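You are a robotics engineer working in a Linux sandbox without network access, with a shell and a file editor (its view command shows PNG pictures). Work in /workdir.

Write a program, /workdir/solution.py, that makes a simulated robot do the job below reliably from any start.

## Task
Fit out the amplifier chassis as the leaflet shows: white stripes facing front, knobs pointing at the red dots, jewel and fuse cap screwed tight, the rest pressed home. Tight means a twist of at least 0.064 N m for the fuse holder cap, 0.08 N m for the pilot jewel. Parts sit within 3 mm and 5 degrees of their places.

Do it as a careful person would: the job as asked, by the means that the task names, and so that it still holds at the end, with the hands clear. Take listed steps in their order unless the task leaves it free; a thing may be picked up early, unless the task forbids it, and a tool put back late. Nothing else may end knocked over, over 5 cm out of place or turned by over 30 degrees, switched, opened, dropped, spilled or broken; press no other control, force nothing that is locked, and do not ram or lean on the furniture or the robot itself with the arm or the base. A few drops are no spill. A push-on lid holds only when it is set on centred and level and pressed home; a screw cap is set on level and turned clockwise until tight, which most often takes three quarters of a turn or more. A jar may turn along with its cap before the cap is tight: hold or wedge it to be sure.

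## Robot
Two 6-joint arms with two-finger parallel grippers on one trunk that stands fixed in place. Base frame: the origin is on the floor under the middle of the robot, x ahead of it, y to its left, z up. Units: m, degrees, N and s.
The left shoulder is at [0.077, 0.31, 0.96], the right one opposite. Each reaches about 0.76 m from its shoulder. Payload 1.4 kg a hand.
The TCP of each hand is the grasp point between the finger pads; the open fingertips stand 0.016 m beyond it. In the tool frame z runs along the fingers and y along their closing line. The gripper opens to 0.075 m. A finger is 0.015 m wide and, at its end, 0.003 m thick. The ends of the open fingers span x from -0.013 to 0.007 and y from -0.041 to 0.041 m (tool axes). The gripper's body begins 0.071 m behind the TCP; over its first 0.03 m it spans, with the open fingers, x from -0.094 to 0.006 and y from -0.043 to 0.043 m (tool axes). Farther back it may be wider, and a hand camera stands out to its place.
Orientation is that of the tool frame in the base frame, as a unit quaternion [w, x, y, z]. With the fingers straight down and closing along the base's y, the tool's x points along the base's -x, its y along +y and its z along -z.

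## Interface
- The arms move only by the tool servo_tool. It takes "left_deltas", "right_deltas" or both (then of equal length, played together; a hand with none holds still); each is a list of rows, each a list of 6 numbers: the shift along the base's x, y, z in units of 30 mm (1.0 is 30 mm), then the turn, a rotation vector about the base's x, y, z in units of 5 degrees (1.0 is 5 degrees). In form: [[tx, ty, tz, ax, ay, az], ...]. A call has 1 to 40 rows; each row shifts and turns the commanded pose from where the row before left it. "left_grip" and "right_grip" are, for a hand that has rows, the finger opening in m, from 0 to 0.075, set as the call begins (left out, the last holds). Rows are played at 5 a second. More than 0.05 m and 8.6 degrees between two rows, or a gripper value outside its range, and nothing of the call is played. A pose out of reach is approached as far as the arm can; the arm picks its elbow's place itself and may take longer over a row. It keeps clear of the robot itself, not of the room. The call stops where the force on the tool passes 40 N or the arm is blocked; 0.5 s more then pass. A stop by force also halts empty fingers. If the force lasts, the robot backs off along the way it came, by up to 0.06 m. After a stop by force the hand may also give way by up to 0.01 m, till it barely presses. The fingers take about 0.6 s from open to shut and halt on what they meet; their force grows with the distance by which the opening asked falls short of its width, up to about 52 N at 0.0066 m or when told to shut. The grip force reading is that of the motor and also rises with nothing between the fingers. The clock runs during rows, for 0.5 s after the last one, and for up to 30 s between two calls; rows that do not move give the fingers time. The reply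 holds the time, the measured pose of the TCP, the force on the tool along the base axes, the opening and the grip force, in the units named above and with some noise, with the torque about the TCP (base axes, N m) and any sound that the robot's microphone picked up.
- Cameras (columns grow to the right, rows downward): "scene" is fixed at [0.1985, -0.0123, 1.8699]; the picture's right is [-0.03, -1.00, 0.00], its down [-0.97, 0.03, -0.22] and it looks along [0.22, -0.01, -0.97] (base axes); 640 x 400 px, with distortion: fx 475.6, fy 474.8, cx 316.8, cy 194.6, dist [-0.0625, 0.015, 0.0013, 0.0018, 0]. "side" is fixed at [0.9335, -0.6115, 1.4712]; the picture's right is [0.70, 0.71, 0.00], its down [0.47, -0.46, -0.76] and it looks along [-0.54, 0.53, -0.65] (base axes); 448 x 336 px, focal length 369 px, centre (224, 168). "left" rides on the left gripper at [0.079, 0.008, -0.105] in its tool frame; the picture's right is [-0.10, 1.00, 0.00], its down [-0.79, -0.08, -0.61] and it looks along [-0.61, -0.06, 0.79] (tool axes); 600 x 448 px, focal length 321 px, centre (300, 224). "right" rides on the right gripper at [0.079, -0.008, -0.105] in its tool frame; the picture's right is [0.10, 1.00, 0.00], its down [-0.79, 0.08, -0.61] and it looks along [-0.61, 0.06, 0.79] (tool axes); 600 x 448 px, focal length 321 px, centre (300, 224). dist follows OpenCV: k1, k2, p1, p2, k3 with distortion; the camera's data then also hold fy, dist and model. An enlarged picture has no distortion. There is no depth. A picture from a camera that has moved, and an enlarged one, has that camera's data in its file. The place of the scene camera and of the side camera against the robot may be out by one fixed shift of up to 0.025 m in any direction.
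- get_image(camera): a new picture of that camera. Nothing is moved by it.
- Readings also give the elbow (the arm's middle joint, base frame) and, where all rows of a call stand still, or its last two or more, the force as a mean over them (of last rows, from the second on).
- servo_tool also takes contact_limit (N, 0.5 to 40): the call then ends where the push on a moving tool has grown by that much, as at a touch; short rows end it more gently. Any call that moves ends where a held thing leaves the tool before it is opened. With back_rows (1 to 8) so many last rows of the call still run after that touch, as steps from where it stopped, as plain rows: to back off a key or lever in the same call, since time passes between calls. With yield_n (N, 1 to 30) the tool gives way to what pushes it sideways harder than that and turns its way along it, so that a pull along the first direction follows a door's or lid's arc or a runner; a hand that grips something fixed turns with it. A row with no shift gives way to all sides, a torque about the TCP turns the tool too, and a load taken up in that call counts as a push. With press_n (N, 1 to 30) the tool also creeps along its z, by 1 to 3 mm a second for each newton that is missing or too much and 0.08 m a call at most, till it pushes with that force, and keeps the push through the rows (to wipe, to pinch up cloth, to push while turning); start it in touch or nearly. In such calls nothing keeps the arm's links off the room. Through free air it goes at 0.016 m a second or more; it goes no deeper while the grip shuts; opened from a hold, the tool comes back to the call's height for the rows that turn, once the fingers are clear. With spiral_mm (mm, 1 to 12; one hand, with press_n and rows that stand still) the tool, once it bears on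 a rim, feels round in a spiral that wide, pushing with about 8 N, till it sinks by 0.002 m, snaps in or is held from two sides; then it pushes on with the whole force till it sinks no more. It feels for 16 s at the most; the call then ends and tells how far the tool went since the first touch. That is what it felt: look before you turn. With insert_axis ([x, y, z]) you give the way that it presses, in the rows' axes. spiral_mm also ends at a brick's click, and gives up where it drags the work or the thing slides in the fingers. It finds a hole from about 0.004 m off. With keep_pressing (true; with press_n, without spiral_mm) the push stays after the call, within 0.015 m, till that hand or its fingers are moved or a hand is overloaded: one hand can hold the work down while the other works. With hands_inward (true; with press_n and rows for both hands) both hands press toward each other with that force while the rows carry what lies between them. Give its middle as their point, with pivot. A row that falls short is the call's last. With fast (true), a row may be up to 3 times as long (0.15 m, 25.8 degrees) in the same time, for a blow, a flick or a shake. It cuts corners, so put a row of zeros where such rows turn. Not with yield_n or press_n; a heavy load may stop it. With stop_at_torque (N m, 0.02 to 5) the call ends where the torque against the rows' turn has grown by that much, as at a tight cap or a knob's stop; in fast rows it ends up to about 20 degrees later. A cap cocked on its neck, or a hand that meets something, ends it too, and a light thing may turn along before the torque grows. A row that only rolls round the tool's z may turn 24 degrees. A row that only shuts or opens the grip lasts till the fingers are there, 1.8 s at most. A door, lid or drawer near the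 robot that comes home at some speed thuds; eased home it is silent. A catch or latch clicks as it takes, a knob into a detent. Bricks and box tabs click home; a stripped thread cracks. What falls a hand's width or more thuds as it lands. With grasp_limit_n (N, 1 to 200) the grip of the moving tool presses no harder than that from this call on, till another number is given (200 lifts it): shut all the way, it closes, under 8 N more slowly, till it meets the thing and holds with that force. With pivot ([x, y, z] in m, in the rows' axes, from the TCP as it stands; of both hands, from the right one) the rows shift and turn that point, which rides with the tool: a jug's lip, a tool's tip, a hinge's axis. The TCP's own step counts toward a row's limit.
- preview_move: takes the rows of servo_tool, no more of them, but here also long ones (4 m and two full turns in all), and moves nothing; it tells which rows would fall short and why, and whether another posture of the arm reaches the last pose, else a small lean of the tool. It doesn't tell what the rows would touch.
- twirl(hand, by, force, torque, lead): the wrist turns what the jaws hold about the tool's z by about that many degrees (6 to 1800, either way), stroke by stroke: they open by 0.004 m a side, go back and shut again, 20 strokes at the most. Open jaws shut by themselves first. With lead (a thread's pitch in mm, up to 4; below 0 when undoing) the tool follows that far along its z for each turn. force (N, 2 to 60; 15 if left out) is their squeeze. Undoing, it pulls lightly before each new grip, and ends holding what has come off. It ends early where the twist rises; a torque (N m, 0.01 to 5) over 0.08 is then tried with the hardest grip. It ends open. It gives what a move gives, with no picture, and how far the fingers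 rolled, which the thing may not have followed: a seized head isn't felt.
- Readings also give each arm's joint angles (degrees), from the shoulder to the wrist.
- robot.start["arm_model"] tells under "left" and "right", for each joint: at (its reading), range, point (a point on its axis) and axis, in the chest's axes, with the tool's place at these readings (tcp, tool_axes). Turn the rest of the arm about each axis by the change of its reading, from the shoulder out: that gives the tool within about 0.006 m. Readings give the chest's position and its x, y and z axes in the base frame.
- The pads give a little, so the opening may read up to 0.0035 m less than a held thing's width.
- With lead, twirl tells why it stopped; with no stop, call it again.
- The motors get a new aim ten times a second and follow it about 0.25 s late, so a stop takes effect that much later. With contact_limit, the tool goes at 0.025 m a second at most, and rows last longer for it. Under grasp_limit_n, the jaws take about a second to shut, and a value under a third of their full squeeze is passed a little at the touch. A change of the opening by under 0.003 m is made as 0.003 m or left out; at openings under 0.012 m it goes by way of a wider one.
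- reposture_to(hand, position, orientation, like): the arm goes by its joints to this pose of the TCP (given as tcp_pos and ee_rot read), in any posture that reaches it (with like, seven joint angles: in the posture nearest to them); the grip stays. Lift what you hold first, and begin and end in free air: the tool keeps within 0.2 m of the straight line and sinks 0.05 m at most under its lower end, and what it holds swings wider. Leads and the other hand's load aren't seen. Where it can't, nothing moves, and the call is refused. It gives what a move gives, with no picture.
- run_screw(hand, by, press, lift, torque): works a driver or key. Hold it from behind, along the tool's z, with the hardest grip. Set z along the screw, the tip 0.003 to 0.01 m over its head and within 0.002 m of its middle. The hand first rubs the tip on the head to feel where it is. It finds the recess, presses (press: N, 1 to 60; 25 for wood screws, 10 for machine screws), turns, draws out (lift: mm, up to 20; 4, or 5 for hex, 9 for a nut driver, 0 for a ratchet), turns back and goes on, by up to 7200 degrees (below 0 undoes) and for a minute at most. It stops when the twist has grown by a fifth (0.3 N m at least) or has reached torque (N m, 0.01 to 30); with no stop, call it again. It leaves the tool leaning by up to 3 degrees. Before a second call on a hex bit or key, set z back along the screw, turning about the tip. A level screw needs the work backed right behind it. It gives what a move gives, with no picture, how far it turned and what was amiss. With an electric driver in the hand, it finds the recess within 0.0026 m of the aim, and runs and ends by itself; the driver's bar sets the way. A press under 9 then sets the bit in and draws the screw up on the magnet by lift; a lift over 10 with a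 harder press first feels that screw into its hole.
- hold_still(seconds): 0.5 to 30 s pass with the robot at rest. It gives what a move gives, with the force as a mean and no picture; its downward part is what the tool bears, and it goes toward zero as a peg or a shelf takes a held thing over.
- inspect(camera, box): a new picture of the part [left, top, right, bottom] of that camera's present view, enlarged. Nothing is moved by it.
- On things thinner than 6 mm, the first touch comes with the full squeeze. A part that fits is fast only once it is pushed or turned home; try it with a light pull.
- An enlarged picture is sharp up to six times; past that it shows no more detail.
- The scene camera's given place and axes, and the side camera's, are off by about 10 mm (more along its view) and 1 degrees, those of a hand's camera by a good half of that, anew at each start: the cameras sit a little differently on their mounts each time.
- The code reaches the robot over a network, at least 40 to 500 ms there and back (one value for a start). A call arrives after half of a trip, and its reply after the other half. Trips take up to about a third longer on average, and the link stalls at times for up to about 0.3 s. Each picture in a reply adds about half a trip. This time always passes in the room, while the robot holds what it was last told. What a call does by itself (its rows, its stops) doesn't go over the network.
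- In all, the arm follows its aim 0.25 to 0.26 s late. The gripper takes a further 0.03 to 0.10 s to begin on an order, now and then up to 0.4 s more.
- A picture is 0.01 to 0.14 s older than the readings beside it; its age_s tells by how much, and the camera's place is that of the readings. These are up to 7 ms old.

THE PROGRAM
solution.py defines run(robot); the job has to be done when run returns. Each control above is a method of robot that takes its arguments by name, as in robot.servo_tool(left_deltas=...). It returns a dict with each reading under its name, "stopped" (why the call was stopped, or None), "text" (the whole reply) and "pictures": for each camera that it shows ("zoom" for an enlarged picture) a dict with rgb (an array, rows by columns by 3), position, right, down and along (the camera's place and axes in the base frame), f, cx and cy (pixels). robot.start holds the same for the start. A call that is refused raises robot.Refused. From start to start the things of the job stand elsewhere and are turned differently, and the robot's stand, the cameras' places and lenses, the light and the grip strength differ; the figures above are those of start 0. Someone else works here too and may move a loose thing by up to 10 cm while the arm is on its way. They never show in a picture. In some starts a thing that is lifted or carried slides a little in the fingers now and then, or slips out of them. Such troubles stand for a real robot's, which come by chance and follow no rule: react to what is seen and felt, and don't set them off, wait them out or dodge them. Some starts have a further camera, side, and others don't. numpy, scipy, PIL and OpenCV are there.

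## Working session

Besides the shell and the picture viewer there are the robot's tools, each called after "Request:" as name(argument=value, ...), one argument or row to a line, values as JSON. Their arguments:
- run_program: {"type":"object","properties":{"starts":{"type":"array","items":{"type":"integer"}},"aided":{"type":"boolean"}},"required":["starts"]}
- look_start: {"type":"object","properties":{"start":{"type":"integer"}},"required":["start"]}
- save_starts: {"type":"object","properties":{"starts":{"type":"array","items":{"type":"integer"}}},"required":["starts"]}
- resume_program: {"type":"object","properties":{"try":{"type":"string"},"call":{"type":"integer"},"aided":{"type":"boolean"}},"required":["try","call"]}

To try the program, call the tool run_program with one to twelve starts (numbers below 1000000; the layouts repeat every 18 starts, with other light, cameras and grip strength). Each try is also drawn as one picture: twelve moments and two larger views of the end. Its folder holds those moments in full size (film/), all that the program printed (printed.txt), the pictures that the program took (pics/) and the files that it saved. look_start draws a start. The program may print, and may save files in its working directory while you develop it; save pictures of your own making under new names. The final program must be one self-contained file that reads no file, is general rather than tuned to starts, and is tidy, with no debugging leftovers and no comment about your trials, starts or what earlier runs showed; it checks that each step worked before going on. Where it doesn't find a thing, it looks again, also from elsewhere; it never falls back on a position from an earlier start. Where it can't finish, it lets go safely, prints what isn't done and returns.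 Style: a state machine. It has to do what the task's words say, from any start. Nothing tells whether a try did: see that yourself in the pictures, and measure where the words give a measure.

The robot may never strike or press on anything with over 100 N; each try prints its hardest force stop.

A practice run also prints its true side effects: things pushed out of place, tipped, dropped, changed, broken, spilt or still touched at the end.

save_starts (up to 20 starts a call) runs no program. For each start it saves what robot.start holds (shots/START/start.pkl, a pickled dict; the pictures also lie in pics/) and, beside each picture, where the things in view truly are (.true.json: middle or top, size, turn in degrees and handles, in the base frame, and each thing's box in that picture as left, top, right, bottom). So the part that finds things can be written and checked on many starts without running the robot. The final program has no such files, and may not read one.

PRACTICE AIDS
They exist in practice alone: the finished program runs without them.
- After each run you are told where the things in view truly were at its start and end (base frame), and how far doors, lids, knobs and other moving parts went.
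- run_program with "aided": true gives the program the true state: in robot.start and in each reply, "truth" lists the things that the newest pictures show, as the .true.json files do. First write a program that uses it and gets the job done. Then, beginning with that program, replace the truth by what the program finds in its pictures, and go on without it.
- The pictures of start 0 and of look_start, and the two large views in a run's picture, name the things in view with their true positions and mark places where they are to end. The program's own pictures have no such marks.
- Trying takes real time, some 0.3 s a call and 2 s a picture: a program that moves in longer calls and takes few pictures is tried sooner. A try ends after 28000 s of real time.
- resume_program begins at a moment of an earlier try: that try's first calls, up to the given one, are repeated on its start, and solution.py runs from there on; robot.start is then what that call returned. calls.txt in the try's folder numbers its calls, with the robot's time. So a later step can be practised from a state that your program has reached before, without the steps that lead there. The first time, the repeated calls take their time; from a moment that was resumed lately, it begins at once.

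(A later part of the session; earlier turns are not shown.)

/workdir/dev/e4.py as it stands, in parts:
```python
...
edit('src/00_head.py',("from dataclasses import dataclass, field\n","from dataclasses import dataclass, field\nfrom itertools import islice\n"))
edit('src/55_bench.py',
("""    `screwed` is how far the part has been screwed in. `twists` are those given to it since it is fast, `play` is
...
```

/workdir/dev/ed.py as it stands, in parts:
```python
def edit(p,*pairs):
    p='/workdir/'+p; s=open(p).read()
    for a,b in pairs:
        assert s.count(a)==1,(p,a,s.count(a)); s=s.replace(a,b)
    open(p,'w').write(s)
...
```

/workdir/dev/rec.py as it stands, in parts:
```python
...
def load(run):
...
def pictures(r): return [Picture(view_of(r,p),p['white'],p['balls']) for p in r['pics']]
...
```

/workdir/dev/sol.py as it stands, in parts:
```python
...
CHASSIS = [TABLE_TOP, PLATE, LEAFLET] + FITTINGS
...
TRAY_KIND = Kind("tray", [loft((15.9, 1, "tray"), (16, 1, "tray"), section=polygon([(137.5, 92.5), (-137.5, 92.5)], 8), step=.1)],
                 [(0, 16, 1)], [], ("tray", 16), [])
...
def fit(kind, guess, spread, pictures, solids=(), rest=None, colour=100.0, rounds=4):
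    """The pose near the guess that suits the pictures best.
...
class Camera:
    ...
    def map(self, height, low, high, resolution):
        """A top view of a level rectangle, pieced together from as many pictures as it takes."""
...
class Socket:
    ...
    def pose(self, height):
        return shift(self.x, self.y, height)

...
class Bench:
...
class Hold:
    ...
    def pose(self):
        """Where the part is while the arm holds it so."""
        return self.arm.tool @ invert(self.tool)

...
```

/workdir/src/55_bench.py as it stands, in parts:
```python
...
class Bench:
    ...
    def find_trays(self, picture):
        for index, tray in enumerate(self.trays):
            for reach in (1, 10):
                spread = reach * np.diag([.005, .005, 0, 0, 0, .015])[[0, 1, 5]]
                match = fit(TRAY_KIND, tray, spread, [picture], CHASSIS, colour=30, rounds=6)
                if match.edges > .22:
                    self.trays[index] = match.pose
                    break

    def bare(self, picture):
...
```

View /workdir/dev/v/a.png

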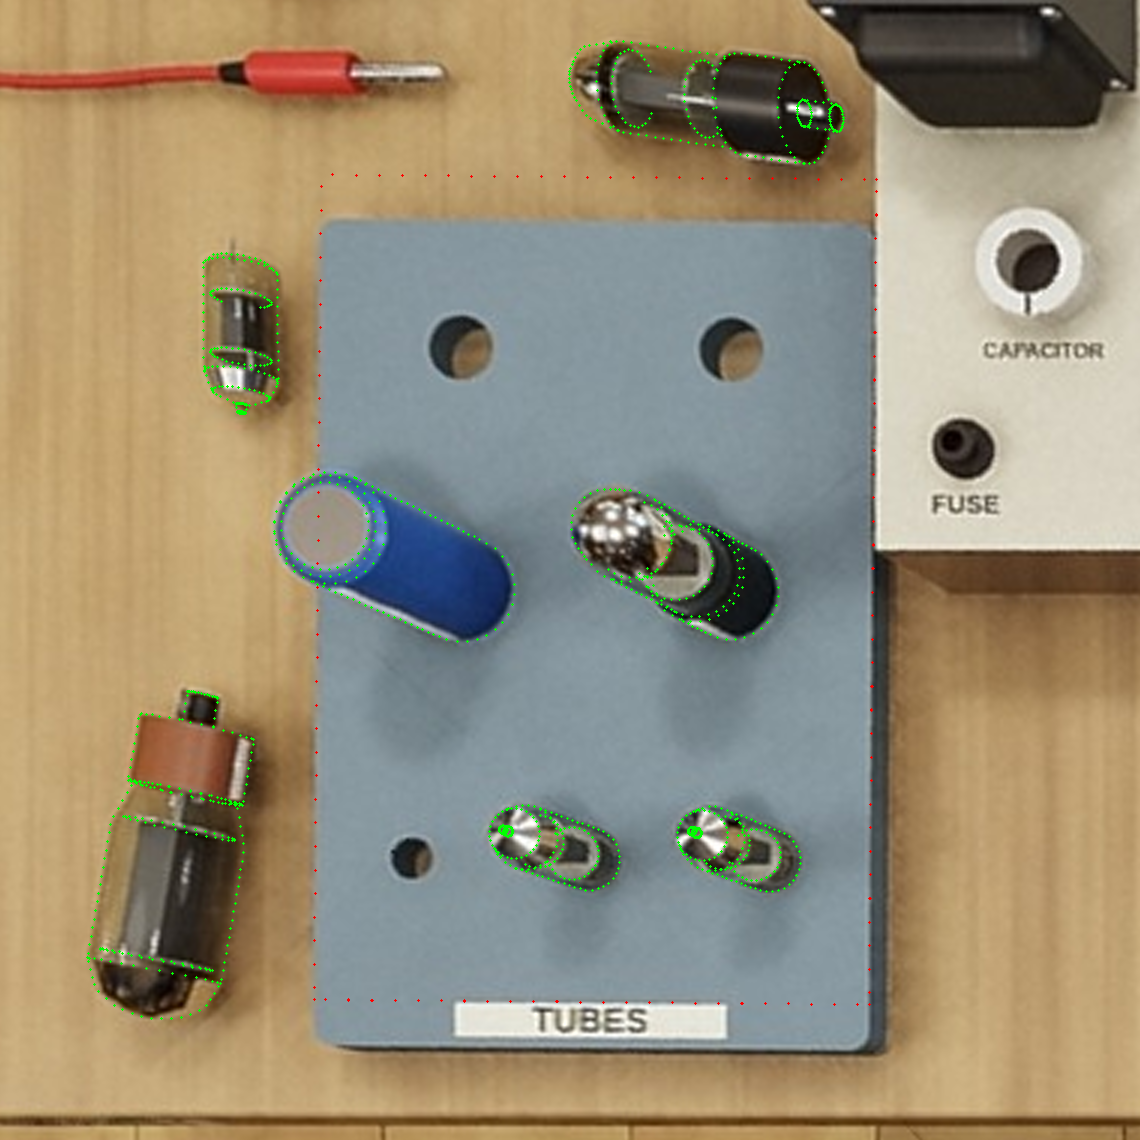

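```bash
cd /workdir/dev; export OMP_NUM_THREADS=1 OPENBLAS_NUM_THREADS=1; cat > tr.py <<'E'
from rec import *
import time
from multiprocessing import Pool
cv2.setNumThreads(1)
def one(run):
    try: R=load(run); r=[r for r in R if r['name']=='search'][0]; P=pictures(r)[0]
    except Exception as e: return ''
    B=Bench(); out=run
    for tray in B.trays:
        t0=time.process_time()
        ms=[fit(TRAY_KIND, tray, reach * np.diag([.005, .005, 0, 0, 0, .015])[[0, 1, 5]], [P], CHASSIS, colour=30, rounds=6) for reach in (1,3,10)]
        out+=' | '+' '.join(f'{m.pose[0,3]*1e3:.0f},{m.pose[1,3]*1e3:.0f} e{m.edges:.2f} s{m.score:.2f}' for m in ms)
    return out+f' {time.process_time()-t0:.1f}'
if __name__=='__main__':
    runs=[os.path.basename(p) for p in sorted(glob.glob('/workdir/runs/'+sys.argv[1]+'_*'))]
    for o in Pool(2).map(one,runs,1): print(o)
E
python3 tr.py '03[45]' | cut -c5-200
```

```text
start100 | -97,305 e0.34 s0.98 -96,305 e0.34 s0.98 -97,305 e0.34 s0.98 | -98,-305 e0.31 s1.03 -98,-305 e0.31 s1.03 -98,-305 e0.31 s1.03 0.3
start101 | -96,306 e0.34 s0.96 -96,306 e0.34 s0.96 -96,306 e0.34 s0.96 | -96,-305 e0.33 s1.15 -96,-305 e0.33 s1.15 -96,-305 e0.33 s1.15 0.2
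start102 | -110,303 e0.30 s0.96 -110,303 e0.30 s0.96 -110,303 e0.30 s0.96 | -108,-306 e0.27 s0.96 -108,-306 e0.27 s0.96 -108,-306 e0.27 s0.96 0.2
start103 | -93,306 e0.30 s0.98 -93,306 e0.30 s0.98 -93,306 e0.30 s0.98 | -97,-305 e0.33 s1.11 -97,-305 e0.33 s1.11 -97,-305 e0.33 s1.11 0.2
start104 | -116,293 e0.32 s1.12 -116,293 e0.32 s1.12 -116,293 e0.32 s1.12 | -97,-305 e0.29 s1.02 -97,-305 e0.30 s1.02 -97,-305 e0.30 s1.02 0.3
start105 | -97,306 e0.31 s0.95 -97,306 e0.31 s0.95 -97,306 e0.31 s0.95 | -107,-315 e0.32 s1.03 -107,-315 e0.32 s1.03 -107,-315 e0.32 s1.03 0.2
start106 | -101,304 e0.35 s1.11 -101,304 e0.35 s1.11 -101,304 e0.35 s1.11 | -96,-305 e0.34 s1.13 -96,-305 e0.34 s1.13 -96,-305 e0.34 s1.13 0.2
start107 | -96,306 e0.33 s1.15 -96,306 e0.33 s1.15 -96,305 e0.33 s1.15 | -102,-308 e0.34 s1.17 -102,-308 e0.34 s1.17 -102,-308 e0.34 s1.17 0.3
start108 | -96,306 e0.31 s1.00 -96,306 e0.31 s1.00 -96,306 e0.31 s1.00 | -97,-305 e0.32 s1.08 -97,-305 e0.32 s1.08 -97,-305 e0.32 s1.08 0.2
start109 | -96,306 e0.30 s1.01 -96,306 e0.30 s1.01 -96,306 e0.30 s1.01 | -99,-305 e0.29 s0.93 -99,-305 e0.29 s0.93 -99,-305 e0.29 s0.93 0.3
start110 | -96,306 e0.32 s0.97 -96,306 e0.32 s0.97 -96,306 e0.32 s0.97 | -105,-307 e0.31 s1.09 -105,-307 e0.31 s1.09 -105,-307 e0.31 s1.09 0.2
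start111 | -96,305 e0.35 s1.20 -96,305 e0.35 s1.20 -96,305 e0.35 s1.20 | -97,-305 e0.29 s1.08 -97,-305 e0.28 s1.08 -97,-305 e0.29 s1.08 0.3
start112 | -96,306 e0.33 s1.10 -96,306 e0.33 s1.10 -96,306 e0.33 s1.10 | -96,-305 e0.28 s1.10 -96,-305 e0.28 s1.10 -96,-305 e0.27 s1.10 0.3
start113 | -96,306 e0.32 s0.90 -96,306 e0.32 s0.90 -96,306 e0.32 s0.90 | -97,-306 e0.31 s1.03 -97,-306 e0.31 s1.03 -97,-306 e0.31 s1.03 0.3
start114 | -110,303 e0.34 s1.15 -110,303 e0.34 s1.15 -110,303 e0.34 s1.15 | -97,-304 e0.33 s1.13 -97,-304 e0.33 s1.13 -97,-304 e0.33 s1.13 0.3
start115 | -115,300 e0.31 s1.00 -115,300 e0.31 s1.00 -115,300 e0.31 s1.00 | -111,-314 e0.33 s1.25 -112,-314 e0.33 s1.25 -112,-314 e0.33 s1.25 0.3
start116 | -96,306 e0.33 s1.02 -97,305 e0.33 s1.02 -96,305 e0.33 s1.02 | -97,-302 e0.30 s1.08 -97,-302 e0.30 s1.08 -97,-302 e0.30 s1.08 0.3
start117 | -97,306 e0.37 s1.20 -97,306 e0.37 s1.20 -97,306 e0.37 s1.20 | -95,-305 e0.32 s1.21 -95,-305 e0.32 s1.21 -95,-305 e0.32 s1.21 0.3
start118 | -97,306 e0.35 s1.27 -97,306 e0.35 s1.27 -97,306 e0.35 s1.27 | -97,-305 e0.32 s1.18 -97,-305 e0.32 s1.18 -97,-305 e0.32 s1.18 0.3
start119 | -98,306 e0.31 s0.85 -98,306 e0.31 s0.85 -98,306 e0.31 s0.85 | -97,-305 e0.34 s1.14 -97,-305 e0.34 s1.14 -97,-305 e0.34 s1.14 0.3
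start120 | -111,303 e0.31 s0.92 -111,303 e0.30 s0.92 -111,303 e0.30 s0.92 | -109,-306 e0.30 s1.01 -109,-306 e0.30 s1.01 -109,-306 e0.30 s1.01 0.3
start121 | -94,306 e0.33 s1.15 -94,306 e0.33 s1.15 -94,306 e0.33 s1.15 | -97,-305 e0.30 s1.05 -97,-305 e0.30 s1.05 -97,-305 e0.30 s1.05 0.3
start122 | -101,292 e0.27 s0.90 -115,292 e0.32 s1.05 -115,292 e0.32 s1.05 | -97,-305 e0.32 s1.13 -97,-305 e0.32 s1.13 -97,-305 e0.32 s1.13 0.2
start123 | -97,306 e0.31 s0.91 -97,306 e0.31 s0.91 -97,306 e0.31 s0.91 | -107,-315 e0.31 s1.03 -107,-315 e0.31 s1.03 -107,-315 e0.31 s1.03 0.3
```

```bash
cd /workdir/dev; export OMP_NUM_THREADS=1 OPENBLAS_NUM_THREADS=1; cat > e_3.py <<'E'
from ed import *
edit('src/55_bench.py',('''        for index, tray in enumerate(self.trays):
            for reach in (1, 10):
                spread = reach * np.diag([.005, .005, 0, 0, 0, .015])[[0, 1, 5]]
                match = fit(TRAY_KIND, tray, spread, [picture], CHASSIS, colour=30, rounds=6)
                if match.edges > .22:
                    self.trays[index] = match.pose
                    break
''','''        spread = np.diag([.005, .005, 0, 0, 0, .015])[[0, 1, 5]]
        for index, tray in enumerate(self.trays):
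            matches = [fit(TRAY_KIND, tray, reach * spread, [picture], CHASSIS, colour=30, rounds=6) for reach in (1, 3, 10)]
            match = max(matches, key=lambda match: match.score)
            if match.edges > .22:
                self.trays[index] = match.pose
'''))
E
python3 e_3.py; python3 build.py log.py; cp -r ../src src_038; timeout 560 python3 as1.py '035' 2>&1 | tail -30 | cut -c1-220
```

```text
2561 lines
035_start113 tube shield at [  78. -253.  -43.] d=[11. -2. -7.] dtilt=14 (true 73)
12 maps, cpu 31.43084916991666
```

```bash
cd /workdir; cat src/50_robot.py src/58_hold.py
```

```text
# ---------------------------------------------------------------------------------------------
# The robot: cameras and arms in the frame of the chassis
# ---------------------------------------------------------------------------------------------

ROUGH_BASE = shift(-.585, 0, -.797)


class Camera:
    """Takes enlarged pictures of places."""

    def __init__(self, robot, name):
        picture = robot.start["pictures"][name]
        self.robot, self.name = robot, name
        self.whole, self.distortion = View.of(picture), picture.get("dist", (0, 0))[:2]
        self.whites = []

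    @property
    def white(self):
        """The colour of the top plate in this camera's pictures."""
        return np.median(self.whites, 0)

    def balance(self, view):
        pixels = view.project(np.stack(np.meshgrid(np.linspace(-.09, .02, 12), np.linspace(-.16, .16, 30), 0), -1))
        u, v = pixels[view.shows(pixels)].astype(int).T
        if len(u) > 100 and len(self.whites) < 9:
            self.whites.append(np.percentile(view.rgb[v, u], 55, axis=0))

    def place(self, read=None):
        """The camera's true pose, given the one that came with its latest picture."""
        raise NotImplementedError

    def outline(self):
        """The camera's whole view from where it is now, without a new picture."""
        return self.whole.at(self.place())

    def raw_pixels(self, points):
        view = self.outline()
        flat = np.clip((view.project(points) - view.centre) / view.focal, -1.5, 1.5)
        square = (flat ** 2).sum(-1, keepdims=True)
        return view.centre + view.focal * flat * (1 + self.distortion[0] * square + self.distortion[1] * square ** 2)

    def take(self, middle, zoom):
        half = self.whole.size / zoom / 2
        middle = np.clip(middle, half, self.whole.size - half)
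        box = [round(float(edge), 2) for edge in (*(middle - half), *(middle + half))]
        view = View.of(self.robot.inspect(camera=self.name, box=box)["pictures"]["zoom"])
        return view.at(self.place(view.pose))

    def shoot(self, points, most=6.0):
        """One picture of these points, as large as it can be."""
        pixels = np.clip(self.raw_pixels(points), 0, self.whole.size)
        low, high = pixels.min(0), pixels.max(0)
        return self.take((low + high) / 2, np.clip((self.whole.size / (high - low + 6)).min(), 1.05, most))

    def map(self, height, low, high, resolution):
        """A top view of a level rectangle, pieced together from as many pictures as it takes."""
        view = self.outline()
        grid = np.stack(np.meshgrid(*np.linspace(low, high, 40).T, height), -1).reshape(-1, 3)
        zoom = np.clip(resolution * np.median(view.depth(grid)) / view.focal, 1.05, 6)
        pixels = self.raw_pixels(grid)
        pixels, step = pixels[view.shows(pixels)], .9 * view.size / zoom
        tiles = []
        if len(pixels):
            count = np.ceil((np.ptp(pixels, axis=0) + 1) / step)
            corner = (pixels.min(0) + pixels.max(0) - count * step) / 2
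            tiles = [self.take(corner + (cell + .5) * step, zoom) for cell in np.unique((pixels - corner) // step, axis=0)]
        return stitch(top_view(tiles[0].eye if tiles else view.eye, height, low, high, resolution), tiles)


class FixedCamera(Camera):
    """A camera in the room."""

    def __init__(self, robot, name):
        super().__init__(robot, name)
        self.pose = ROUGH_BASE @ self.whole.pose

    def place(self, read=None):
        return self.pose

    def register(self, lettering):
        """Finds the camera's true pose by the lettering; tells whether that worked."""
        ahead = carry(self.pose @ invert(self.whole.pose), (.58, 0, 0))[:2]
        view = self.map(0, ahead - (.2, .42), ahead + (.2, .42), 1200)
        found = lettering.locate(view, .26, np.arange(-15, 16, 3) * DEG, [1], (.03, .03))
        if found:
            self.pose = found[0] @ invert(view.pose) @ self.pose
            view = self.map(0, (-.1, -.17), (.05, .17), 2400)
            found = lettering.refine(view, (.05, .05), False)
        if found:
            self.pose = found[0] @ invert(view.pose) @ self.pose
            self.balance(view.at(found[0]))
        return bool(found)

    def robot_base(self):
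        """The robot's level base frame, as far as this camera's given place tells it."""
        level = turn(2, heading(self.pose @ invert(self.whole.pose)))
        return shift(*self.pose[:3, 3] - carry(level, self.whole.eye)) @ level


class HandCamera(Camera):
    def __init__(self, robot, arm):
        super().__init__(robot, arm.side)
        self.arm = arm

    def place(self, read=None):
        if read is not None:
            self.arm.track(read @ invert(self.arm.model.nominal_mount))
        return self.arm.tool @ self.arm.model.mount


class Arm:
    """One arm with its gripper and its camera, moved and read in true poses."""
    ROW = np.array([.03] * 3 + [5 * DEG] * 3)

    def __init__(self, robot, side):
        self.robot, self.side = robot, side
        self.origin = shift(.06, .3 * SIDES[side], .96)
        self.rest = np.array([80 * SIDES[side], -5, 75, 60, 0, 0]) * DEG
        self.camera = HandCamera(robot, self)
        self.q, self.lag, self.snaps = None, np.zeros(6), 0
        self.read(robot.start)
        self.aim, self.opening = self.reading, self.width
        self.model = ArmModel(ROUGH_BASE @ self.origin, invert(self.aim) @ self.camera.whole.pose)

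    def read(self, reply):
        w, *axis = reply[self.side + "_ee_rot"]
        angle = 2 * np.arctan2(np.linalg.norm(axis), w)
        self.reply, self.width = reply, reply[self.side + "_grip_width"]
        self.snaps += any("heard" in line and "snap" in line for line in reply["text"].splitlines())
        self.track(frame(rotation(unit(np.array(axis)) * angle), reply[self.side + "_tcp_pos"]))

    def track(self, reading):
        q = inverse(invert(self.origin) @ reading)
        if self.q is not None:
            self.lag = np.clip(self.lag + q - self.q, -ArmModel.BACKLASH, ArmModel.BACKLASH)
        self.q, self.reading = q, reading

    @property
    def tool(self):
        return self.model.tool(self.q, self.lag)

    @property
    def aimed(self):
        return inverse(invert(self.origin) @ self.aim)

    @property
    def parked(self):
        return np.abs(self.q - self.rest).max() < 5 * DEG

    @property
    def beam(self):
        return BEAM.moved(self.model.base @ invert(self.origin))

    def play(self, steps, grip=None, **options):
        """Plays steps of the aim, given in the robot's axes; the robot takes shifts in tenths of a millimetre."""
        steps = np.array(steps)
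        steps[:, :3] = np.diff(steps[:, :3].cumsum(0).round(4), axis=0, prepend=0)
        if grip is not None:
            self.opening = options[self.side + "_grip"] = float(np.clip(grip, 0, .075))
        for first in range(0, len(steps), 40):
            rows = steps[first:first + 40]
            self.read(self.robot.servo_tool(**{self.side + "_deltas": (rows / self.ROW).tolist()}, **options))
            for row in rows:
                self.aim = advance(self.aim, row)
            short = [line for line in self.reply["text"].splitlines() if "out of reach" in line]
            reason = self.reply["stopped"] or "".join(short)  # a row that falls short ends the call too
            if reason:
                self.regain()
                raise Stopped(reason)

    def regain(self):
        """Sets the aim to where the arm is; a stop, or many rows, leave it at an unknown place nearby."""
        self.aim, reply = self.reading, self.reply
        try:
            self.read(self.robot.reposture_to(hand=self.side, position=reply[self.side + "_tcp_pos"],
                                              orientation=reply[self.side + "_ee_rot"], like=reply[self.side + "_joint angles"]))
        except self.robot.Refused as refusal:  #DEV
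            trace("refused", refusal)  #DEV
        except self.robot.Refused:
            pass

    def steps_through(self, angles, stretch=1):
        """Steps of the aim through these motor angles."""
        aims = [self.aim, *(self.origin @ forward(np.asarray(angles)))]
        steps = []
        for before, after in zip(aims, aims[1:]):
            step = gap(before, after)
            count = int(max(length(step[:3]) / .048, length(step[3:]) / (8.4 * DEG)) / stretch) + 1
            steps += [step / count] * count
        return steps

    def follow(self, waypoints, **options):
        """Moves through motor angles along straight lines between them, easing in and out."""
        angles = np.array([self.q, *waypoints])
        fine = np.concatenate([np.linspace(a, b, 12, endpoint=False) for a, b in zip(angles, angles[1:])] + [angles[-1:]])
        tools = forward(fine)
        lengths = [max(length(step[:3]) / .044, length(step[3:]) / (7.8 * DEG), 1e-6) for step in map(gap, tools, tools[1:])]
        along = np.r_[0, np.cumsum(lengths)]
        speeds = np.ones(int(along[-1]) + 2)
        speeds[[0, -1]] = .5
        stations = np.cumsum(speeds) / speeds.sum() * along[-1]
        self.play(self.steps_through(np.stack([np.interp(stations, along, joint) for joint in fine.T], -1)), **options)

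    def glide(self, tool, speed=.06, slack=0.0):
        """Moves along a straight line to a true pose."""
        start = self.tool
        whole = gap(start, tool)
        count = int(max(length(whole[:3]), .25 * length(whole[3:])) / (.2 * speed)) + 1
        tools = advance(start, np.linspace(0, whole, count + 1)[1:])
        self.play(self.steps_through(self.model.motor_angles(tools) + slack))

    def approach(self, tool, way, distances):
        """Closes in on a true pose along `way`; tells by how much the joints trail their aim in doing so."""
        slack = np.zeros(6)
        for index, distance in enumerate(distances):
            station = shift(*-way * distance) @ tool
            aim = self.model.motor_angles(station) + slack
            self.play(self.steps_through([(self.aimed + aim) / 2, aim]))
            trace(f"    approach {distance / MM:.0f} off", (gap(station, self.tool) / np.repeat([MM, DEG], 3)).round(1))  #DEV
            if index and length(gap(self.tool, station)[:3]) > 8 * MM:
                raise Trouble("something is in the hand's way")
            slack += (self.aimed - self.q + self.lag - slack) * (.7 if index else 1)
        return slack

    def settle(self, tool, tolerance=MM, tries=2):
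        """Shifts the aim till the tool rests at a true pose; tells how far it is still off; its height counts less."""
        def miss():
            return length(gap(self.tool, tool)[:3] * (1, 1, .5))

        for _ in range(tries):
            if miss() > tolerance:
                change = self.model.motor_angles(tool) - self.model.motor_angles(self.tool)
                self.play(self.steps_through([self.aimed + .8 * change]))
        return miss()

    def give(self, q, force, point):
        """How far the aim has to lie beyond the motor angles q for the hand to press with forces at a point."""
        axes, lever = self.model.base[:3, :3], point - self.model.tool(q)[:3, 3]
        return np.concatenate([force @ axes, np.cross(lever, force) @ axes], -1) @ jacobian(q) / STIFFNESS

    def shove(self, q, force, point):
        """Presses down briefly, leaning the push only as far as the soft joints need to bear it."""
        lean = np.stack(np.meshgrid(*[np.linspace(-.5, .5, 21)] * 2), -1).reshape(-1, 2)
        give = self.give(q, force * np.c_[lean, -np.ones(len(lean))], point)
        strain = np.maximum((np.abs(give) / MOST_GIVE).max(1), 1) - np.minimum(joint_room(q + give), 0) / (10 * DEG)
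        best = np.argmin(strain + 4 * (lean ** 2).sum(1))
        trace(f"  shove {force} lean {lean[best]} give {(give[best] / DEG).round(1)} room {joint_room(q + give[best]) / DEG:.0f}")  #DEV
        self.play(self.steps_through(q + np.outer((.2, .4, .4, 1, 1, .4, .03), give[best]), 3), fast=True)

    def grip(self, opening, force=200):
        self.play([np.zeros(6)] * (1 if opening else 2), opening, grasp_limit_n=force)

    def balls(self, q, load=None, opening=None):
        """Balls that fill the fingers, the rest of the hand, what it holds and the arm at these motor angles."""
        hand = np.vstack([finger_balls(self.width if opening is None else opening), BODY, np.zeros((0, 4)) if load is None else load])
        return np.concatenate([carry_balls(self.model.tool(q), hand), arm_balls(self.model.base, q)], -2)

    def solids(self, margin=.035):
        """The room that the other arm has to leave this one."""
        balls = [] if self.parked else self.balls(self.q)
        return [Solid.cylinder(shift(*centre), radius + margin, -radius - margin, radius + margin)
                for *centre, radius in balls if radius != 19 * MM and (radius > .01 or radius < 2 * MM)]

    def route(self, goal, solids, load=None, opening=None, preferred=()):
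        """Waypoints to motor angles that keep off the solids, the more so the farther from both ends; or None."""
        ends, solids = self.balls(np.array([self.q, goal]), load, opening), [*solids, self.beam]
        tight = clearance(ends, solids)

        def clear(*vias, margin=.018):
            q = [np.linspace(a, b, 2 + int(np.abs(b - a).max() / (1.5 * DEG))) for a, b in zip(vias, vias[1:])]
            balls = self.balls(np.concatenate(q), load, opening)
            away = length(balls[:, None, 0, :3] - ends[:, 0, :3])
            return (clearance(balls, solids, .03) >= np.minimum((tight + .15 * away).min(1) - 1.5 * MM, margin)).all()

        def travel(vias):
            return np.abs(np.diff([self.q, *vias, goal], axis=0) * (1, 1, 1, .7, .7, .4)).sum()

        if joint_room(goal) < -2 * DEG:
            return None
        for vias in preferred:
            if joint_room(vias).min() > DEG and clear(self.q, *vias, goal, margin=.028):
                return [*vias, goal]
        rises = np.outer((0, 4, 8, 13, 19, 26, 35), (0, -1, 0, .6, 0, 0))
        swerves = np.random.default_rng(0).normal((0, -15, 10, 5, 0, 0), (8, 10, 15, 15, 12, 8), (40, 6))
        for detours in (rises[:1], rises, np.vstack([rises, swerves])):
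            firsts, lasts = ([via for via in np.clip(end + detours * DEG, JOINT_LOW + DEG, JOINT_HIGH - DEG) if clear(end, via)]
                             for end in (self.q, goal))
            pairs = sorted(((first, last) for first in firsts for last in lasts), key=travel)
            for first, last in pairs[:50] + pairs[50::8]:
                if clear(first, last):
                    return [first, last, goal]
        return None

    def move(self, goal, solids, load=None, opening=None, preferred=()):
        route = self.route(goal, solids, load, opening, preferred)
        if not route:
            raise Trouble("no clear way for the arm")
        self.follow(route, grip=opening)

    def outlooks(self, target, distances, solids, aside=(12 * DEG, 24 * DEG), count=8000):
        """Motor angles at which the camera has the target beside the fingers, and where the camera is then."""
        low, high = (-np.pi, 0, -np.pi, aside[0], distances[0]), (np.pi, 70 * DEG, np.pi, aside[1], distances[1])
        yaw, pitch, roll, tilt, distance = np.random.default_rng(0).uniform(low, high, (count, 5)).T
        axes = turn(2, yaw) @ turn(1, np.pi - pitch) @ turn(2, roll)
        cameras = axes @ self.model.mount @ turn(0, tilt)
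        eyes = target - cameras[:, :3, 2] * distance[:, None]
        q = self.model.motor_angles(shift(*(eyes - cameras[:, :3, 3]).T) @ axes)
        able = (joint_room(q) > 8 * DEG) & (np.abs(q[:, 4]) < 62 * DEG) & (np.abs(q[:, 5]) < 95 * DEG)
        able[able] = clearance(self.balls(q[able]), [*solids, self.beam], .04) > .03
        return q[able], eyes[able]

    def sight(self, view, found):
        """Corrects the arm's model by a pose of its camera that the lettering has given."""
        if found:
            self.model.learn(self.q, self.lag, *found[:2])
            self.camera.balance(view.at(found[0]))


# ---------------------------------------------------------------------------------------------
# Handling a part
# ---------------------------------------------------------------------------------------------

STANDOFF = .05
LIFT = .035
HOVER = .021
SCREW_GRIP, SCREW_TORQUE = 30, .11
# A search for a hole: a spiral, wider along the arm, where its joints stick more, and the offsets for each attempt.
SPIRAL = MM * np.pad(np.linspace((2, 1), (5.5, 4.5), 30) * np.sin(np.arange(30)[:, None] * np.pi / 3 + (np.pi / 2, 0)), [(2, 2), (0, 0)])
OFFSETS = .45 * MM * np.sqrt(np.arange(18))[:, None] * np.sin(np.arange(18)[:, None] * 2.4 + (np.pi / 2, 0))
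OFFSETS = OFFSETS.reshape(3, 6, 2).swapaxes(0, 1)


@dataclass
class Hold:
    """An arm and the pose of its tool in the frame of a part, which is that wide between the fingers."""
    arm: Arm
    part: Part
    tool: np.ndarray
    width: float
    slack: np.ndarray = 0.0

    @property
    def pose(self):
        """Where the part is while the arm holds it so."""
        return self.arm.tool @ invert(self.tool)

    @property
    def load(self):
        return carry_balls(invert(self.tool), self.part.kind.balls)

    @property
    def slant(self):
        """The angle between the fingers and the part's axis."""
        return np.arccos(np.clip(-self.tool[2, 2], -1, 1))

    @property
    def loaded(self):
        """Whether the fingers are shut on anything."""
        return self.arm.opening == 0 and self.arm.width > min(self.width / 3, 4 * MM)

    @property
    def gripping(self):
        """Whether they are shut on something of the right width."""
        return self.loaded and -4 * MM < self.arm.width - self.width < 3 * MM

    def centre(self):
        """Takes the part to lie midway between the fingers."""
        inner = invert(self.tool)
        axis, middle = inner[:3, 2], carry(inner, (POINTER_MIDDLE * (self.part.kind is KNOB), 0, 0))
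        self.tool = invert(advance(inner, np.r_[0, -middle[1], 0, np.cross(axis, unit(axis * (1, 0, 1)))]))

    def angles(self, poses):
        """The motor angles that hold the part at these poses."""
        return self.arm.model.motor_angles(poses @ self.tool)

    def opening(self, pose, solids):
        """The opening that leaves the fingers as much room from the part at a pose as from what is round it."""
        margins = np.array([12, 10, 8, 6, 4.5, 3]) * MM
        room = clearance(carry_balls(pose @ self.tool, finger_balls(self.width + margins)), solids)
        return min(self.width + margins[np.argmax(np.minimum(room, margins / 2))], .075)

    def close_in(self, pose, force=200):
        """Brings the open fingers round the part at a pose and shuts them."""
        tool = pose @ self.tool
        self.part.failures.append(tool)
        if self.part.kind is FUSE and not upright(pose):
            tool = shift(z=-2.5 * MM) @ tool  # so thin a part is taken with the fingertips on the ground
        self.arm.approach(tool, tool[:3, 2], (.036, .023, .011, 0))
        if self.arm.settle(tool) < 4 * MM:
            self.arm.grip(0, force)
        trace(f"  grip {self.arm.width / MM:.1f} of {self.width / MM:.1f} off", (gap(tool, self.arm.tool) / np.repeat([MM, DEG], 3)).round(1))  #DEV
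        if not self.gripping:
            raise Trouble("the fingers missed the part")
        self.part.failures.pop()

    def lift(self, height):
        """Raises the hand; tells whether the part came along."""
        start = self.arm.tool
        self.arm.glide(shift(z=height) @ start)
        return self.arm.tool[2, 3] > start[2, 3] + 8 * MM and self.loaded

    def carry_to(self, pose, solids):
        """Takes the part to a pose, if possible along a low arch, from which it would not fall far."""
        arm, goal, along = self.arm, self.angles(pose), np.linspace(0, 1, 13)[:, None]
        poses = arm.model.tool(arm.q + along * (goal - arm.q)) @ invert(self.tool)
        middles = self.part.kind.middle(poses)
        straighten = middles[0] + along * (middles[-1] - middles[0]) - middles
        bulges = [np.sqrt(4 * along * (1 - along)) * (x, 0, z) for z in np.arange(.015, .14, .02) for x in (0, -.05, .05, -.1)]
        arm.move(goal, solids, self.load, preferred=[self.angles(shift(*(straighten + bulge).T) @ poses)[1:-1] for bulge in bulges])

    def let_go(self, solids):
        if self.arm.opening == 0:
            self.width = max(self.width, self.arm.width + MM)
        self.arm.grip(max(self.opening(self.pose, solids), self.arm.opening))
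        self.arm.glide(self.arm.tool @ shift(z=-STANDOFF), .09)

    def bear(self, poses, forces, **options):
        """Leads the part through poses while it bears with these forces on whatever it meets."""
        rows = zip(self.angles(poses), np.broadcast_to(forces, (len(poses), 3)), poses[:, :3, 3])
        aims = [q + self.slack + self.arm.give(q, force, point) for q, force, point in rows]
        self.arm.play(self.arm.steps_through(aims), **options)

    def axes(self, pose):
        """Level directions at a pose: away from the arm's base, and across that."""
        out = unit((pose - self.arm.model.base)[:3, 3] * (1, 1, 0))
        return out, np.cross(UP, out)

    def feel(self, rim, offsets):
        """Rubs the part lightly on the rim of a hole, in a spiral round each offset in turn, till it drops."""
        self.slack = self.arm.approach(rim @ self.tool, -UP, (.013, .007, .0035))
        for offset in offsets:
            places = (offset + SPIRAL) @ np.array(self.axes(rim))
            self.bear(shift(*places.T) @ rim, np.outer(np.minimum(np.arange(len(places)) * .75, 1.5), -UP))
            off = gap(rim, self.pose)
            trace("    rubbed", (offset / MM).round(1), (off[:3] / MM).round(1))  #DEV
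            if off[2] < -2.5 * MM or length(off[:2]) > 4 * MM:
                break

    def sink(self, seat):
        """Wriggles the part down toward its seat, bearing harder where it sticks."""
        across = self.axes(seat)[1]
        for force in (1.5, 4, 8):
            last = np.inf
            while MM < (height := self.pose[2, 3] - seat[2, 3]) < last - .5 * MM:
                last, step = height, np.clip(height / 6, MM, 3 * MM)
                places = (self.pose[:3, 3] + seat[:3, 3] + UP * height) / 2 - np.outer([1, 2, 3], UP * step)
                self.bear(frame(seat[:3, :3], places), np.outer([.4, -.4, 0], across) - UP * force)
                trace(f"    sink {force} N", (self.pose[:3, 3] - seat[:3, 3] * (1, 1, 0)).round(4) / MM)  #DEV
            if np.isfinite(last):
                self.bear(np.array([self.pose] * 2), 0)  # the arm bends under the push, and reads too low till that ends
                trace("    eased", (self.pose[:3, 3] - seat[:3, 3] * (1, 1, 0)).round(4) / MM)  #DEV

    def swing(self, pose, start, end, force=0.0, **options):
        """Turns the hand about the axis of the part at a pose, from one angle to another, bearing down on it."""
        turns = np.linspace(start, end, int(abs(end - start) / (8 * DEG)) + 2)[1:]
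        self.bear(pose @ turn(2, turns), -UP * force, **options)

    def twist(self, angle):
        """Turns the part in its socket by just that angle."""
        pose, start, end = self.part.pose, 0, angle
        for _ in range(3):
            if abs(end - start) > .6 * DEG:
                self.swing(pose, start, end, 1)
                start, end = end, end + wrap(heading(pose) + angle - heading(self.pose))
                trace(f"    twist left {(end - start) / DEG:.1f}")  #DEV
        self.part.pose = pose @ turn(2, angle)

    def resists(self, pose, stroke):
        """Turns the part on till its twist rises; tells whether it did so at once."""
        try:
            self.swing(pose, 0, stroke, 2, stop_at_torque=SCREW_TORQUE)
        except Stopped as stop:
            trace(f"    stopped at {wrap(heading(self.pose) - heading(pose)) / DEG:.0f}", stop)  #DEV
            return "torque" in str(stop) and abs(wrap(heading(self.pose) - heading(pose))) < 25 * DEG
        return False

    def press(self, forces=(16, 21, 26, 31, 36, 41)):
        """Pushes the part down, harder each time; tells whether it snapped in."""
        q, foot, snaps = self.arm.q, self.pose[:3, 3], self.arm.snaps
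        for force in forces:
            try:
                self.arm.shove(q, force, foot)
            except Stopped as stop:  #DEV
                trace("    stopped", stop)  #DEV
                break  #DEV
            except Stopped:
                break
            trace(f"    pressed z {self.pose[2, 3] / MM:.1f}")  #DEV
            if self.arm.snaps > snaps:
                break
        return self.arm.snaps > snaps

    def stays_put(self):
        """Whether the part stands a light pull; it is set back down in any case."""
        pose, self.slack = self.pose, 0.0
        self.bear(np.array([pose] * 3), UP * 4)
        rise = self.pose[2, 3] - pose[2, 3]
        self.bear(np.array([pose] * 3), -UP * 2)
        trace(f"    pull rise {rise / MM:.1f}")  #DEV
        return rise < 3 * MM and self.gripping
```

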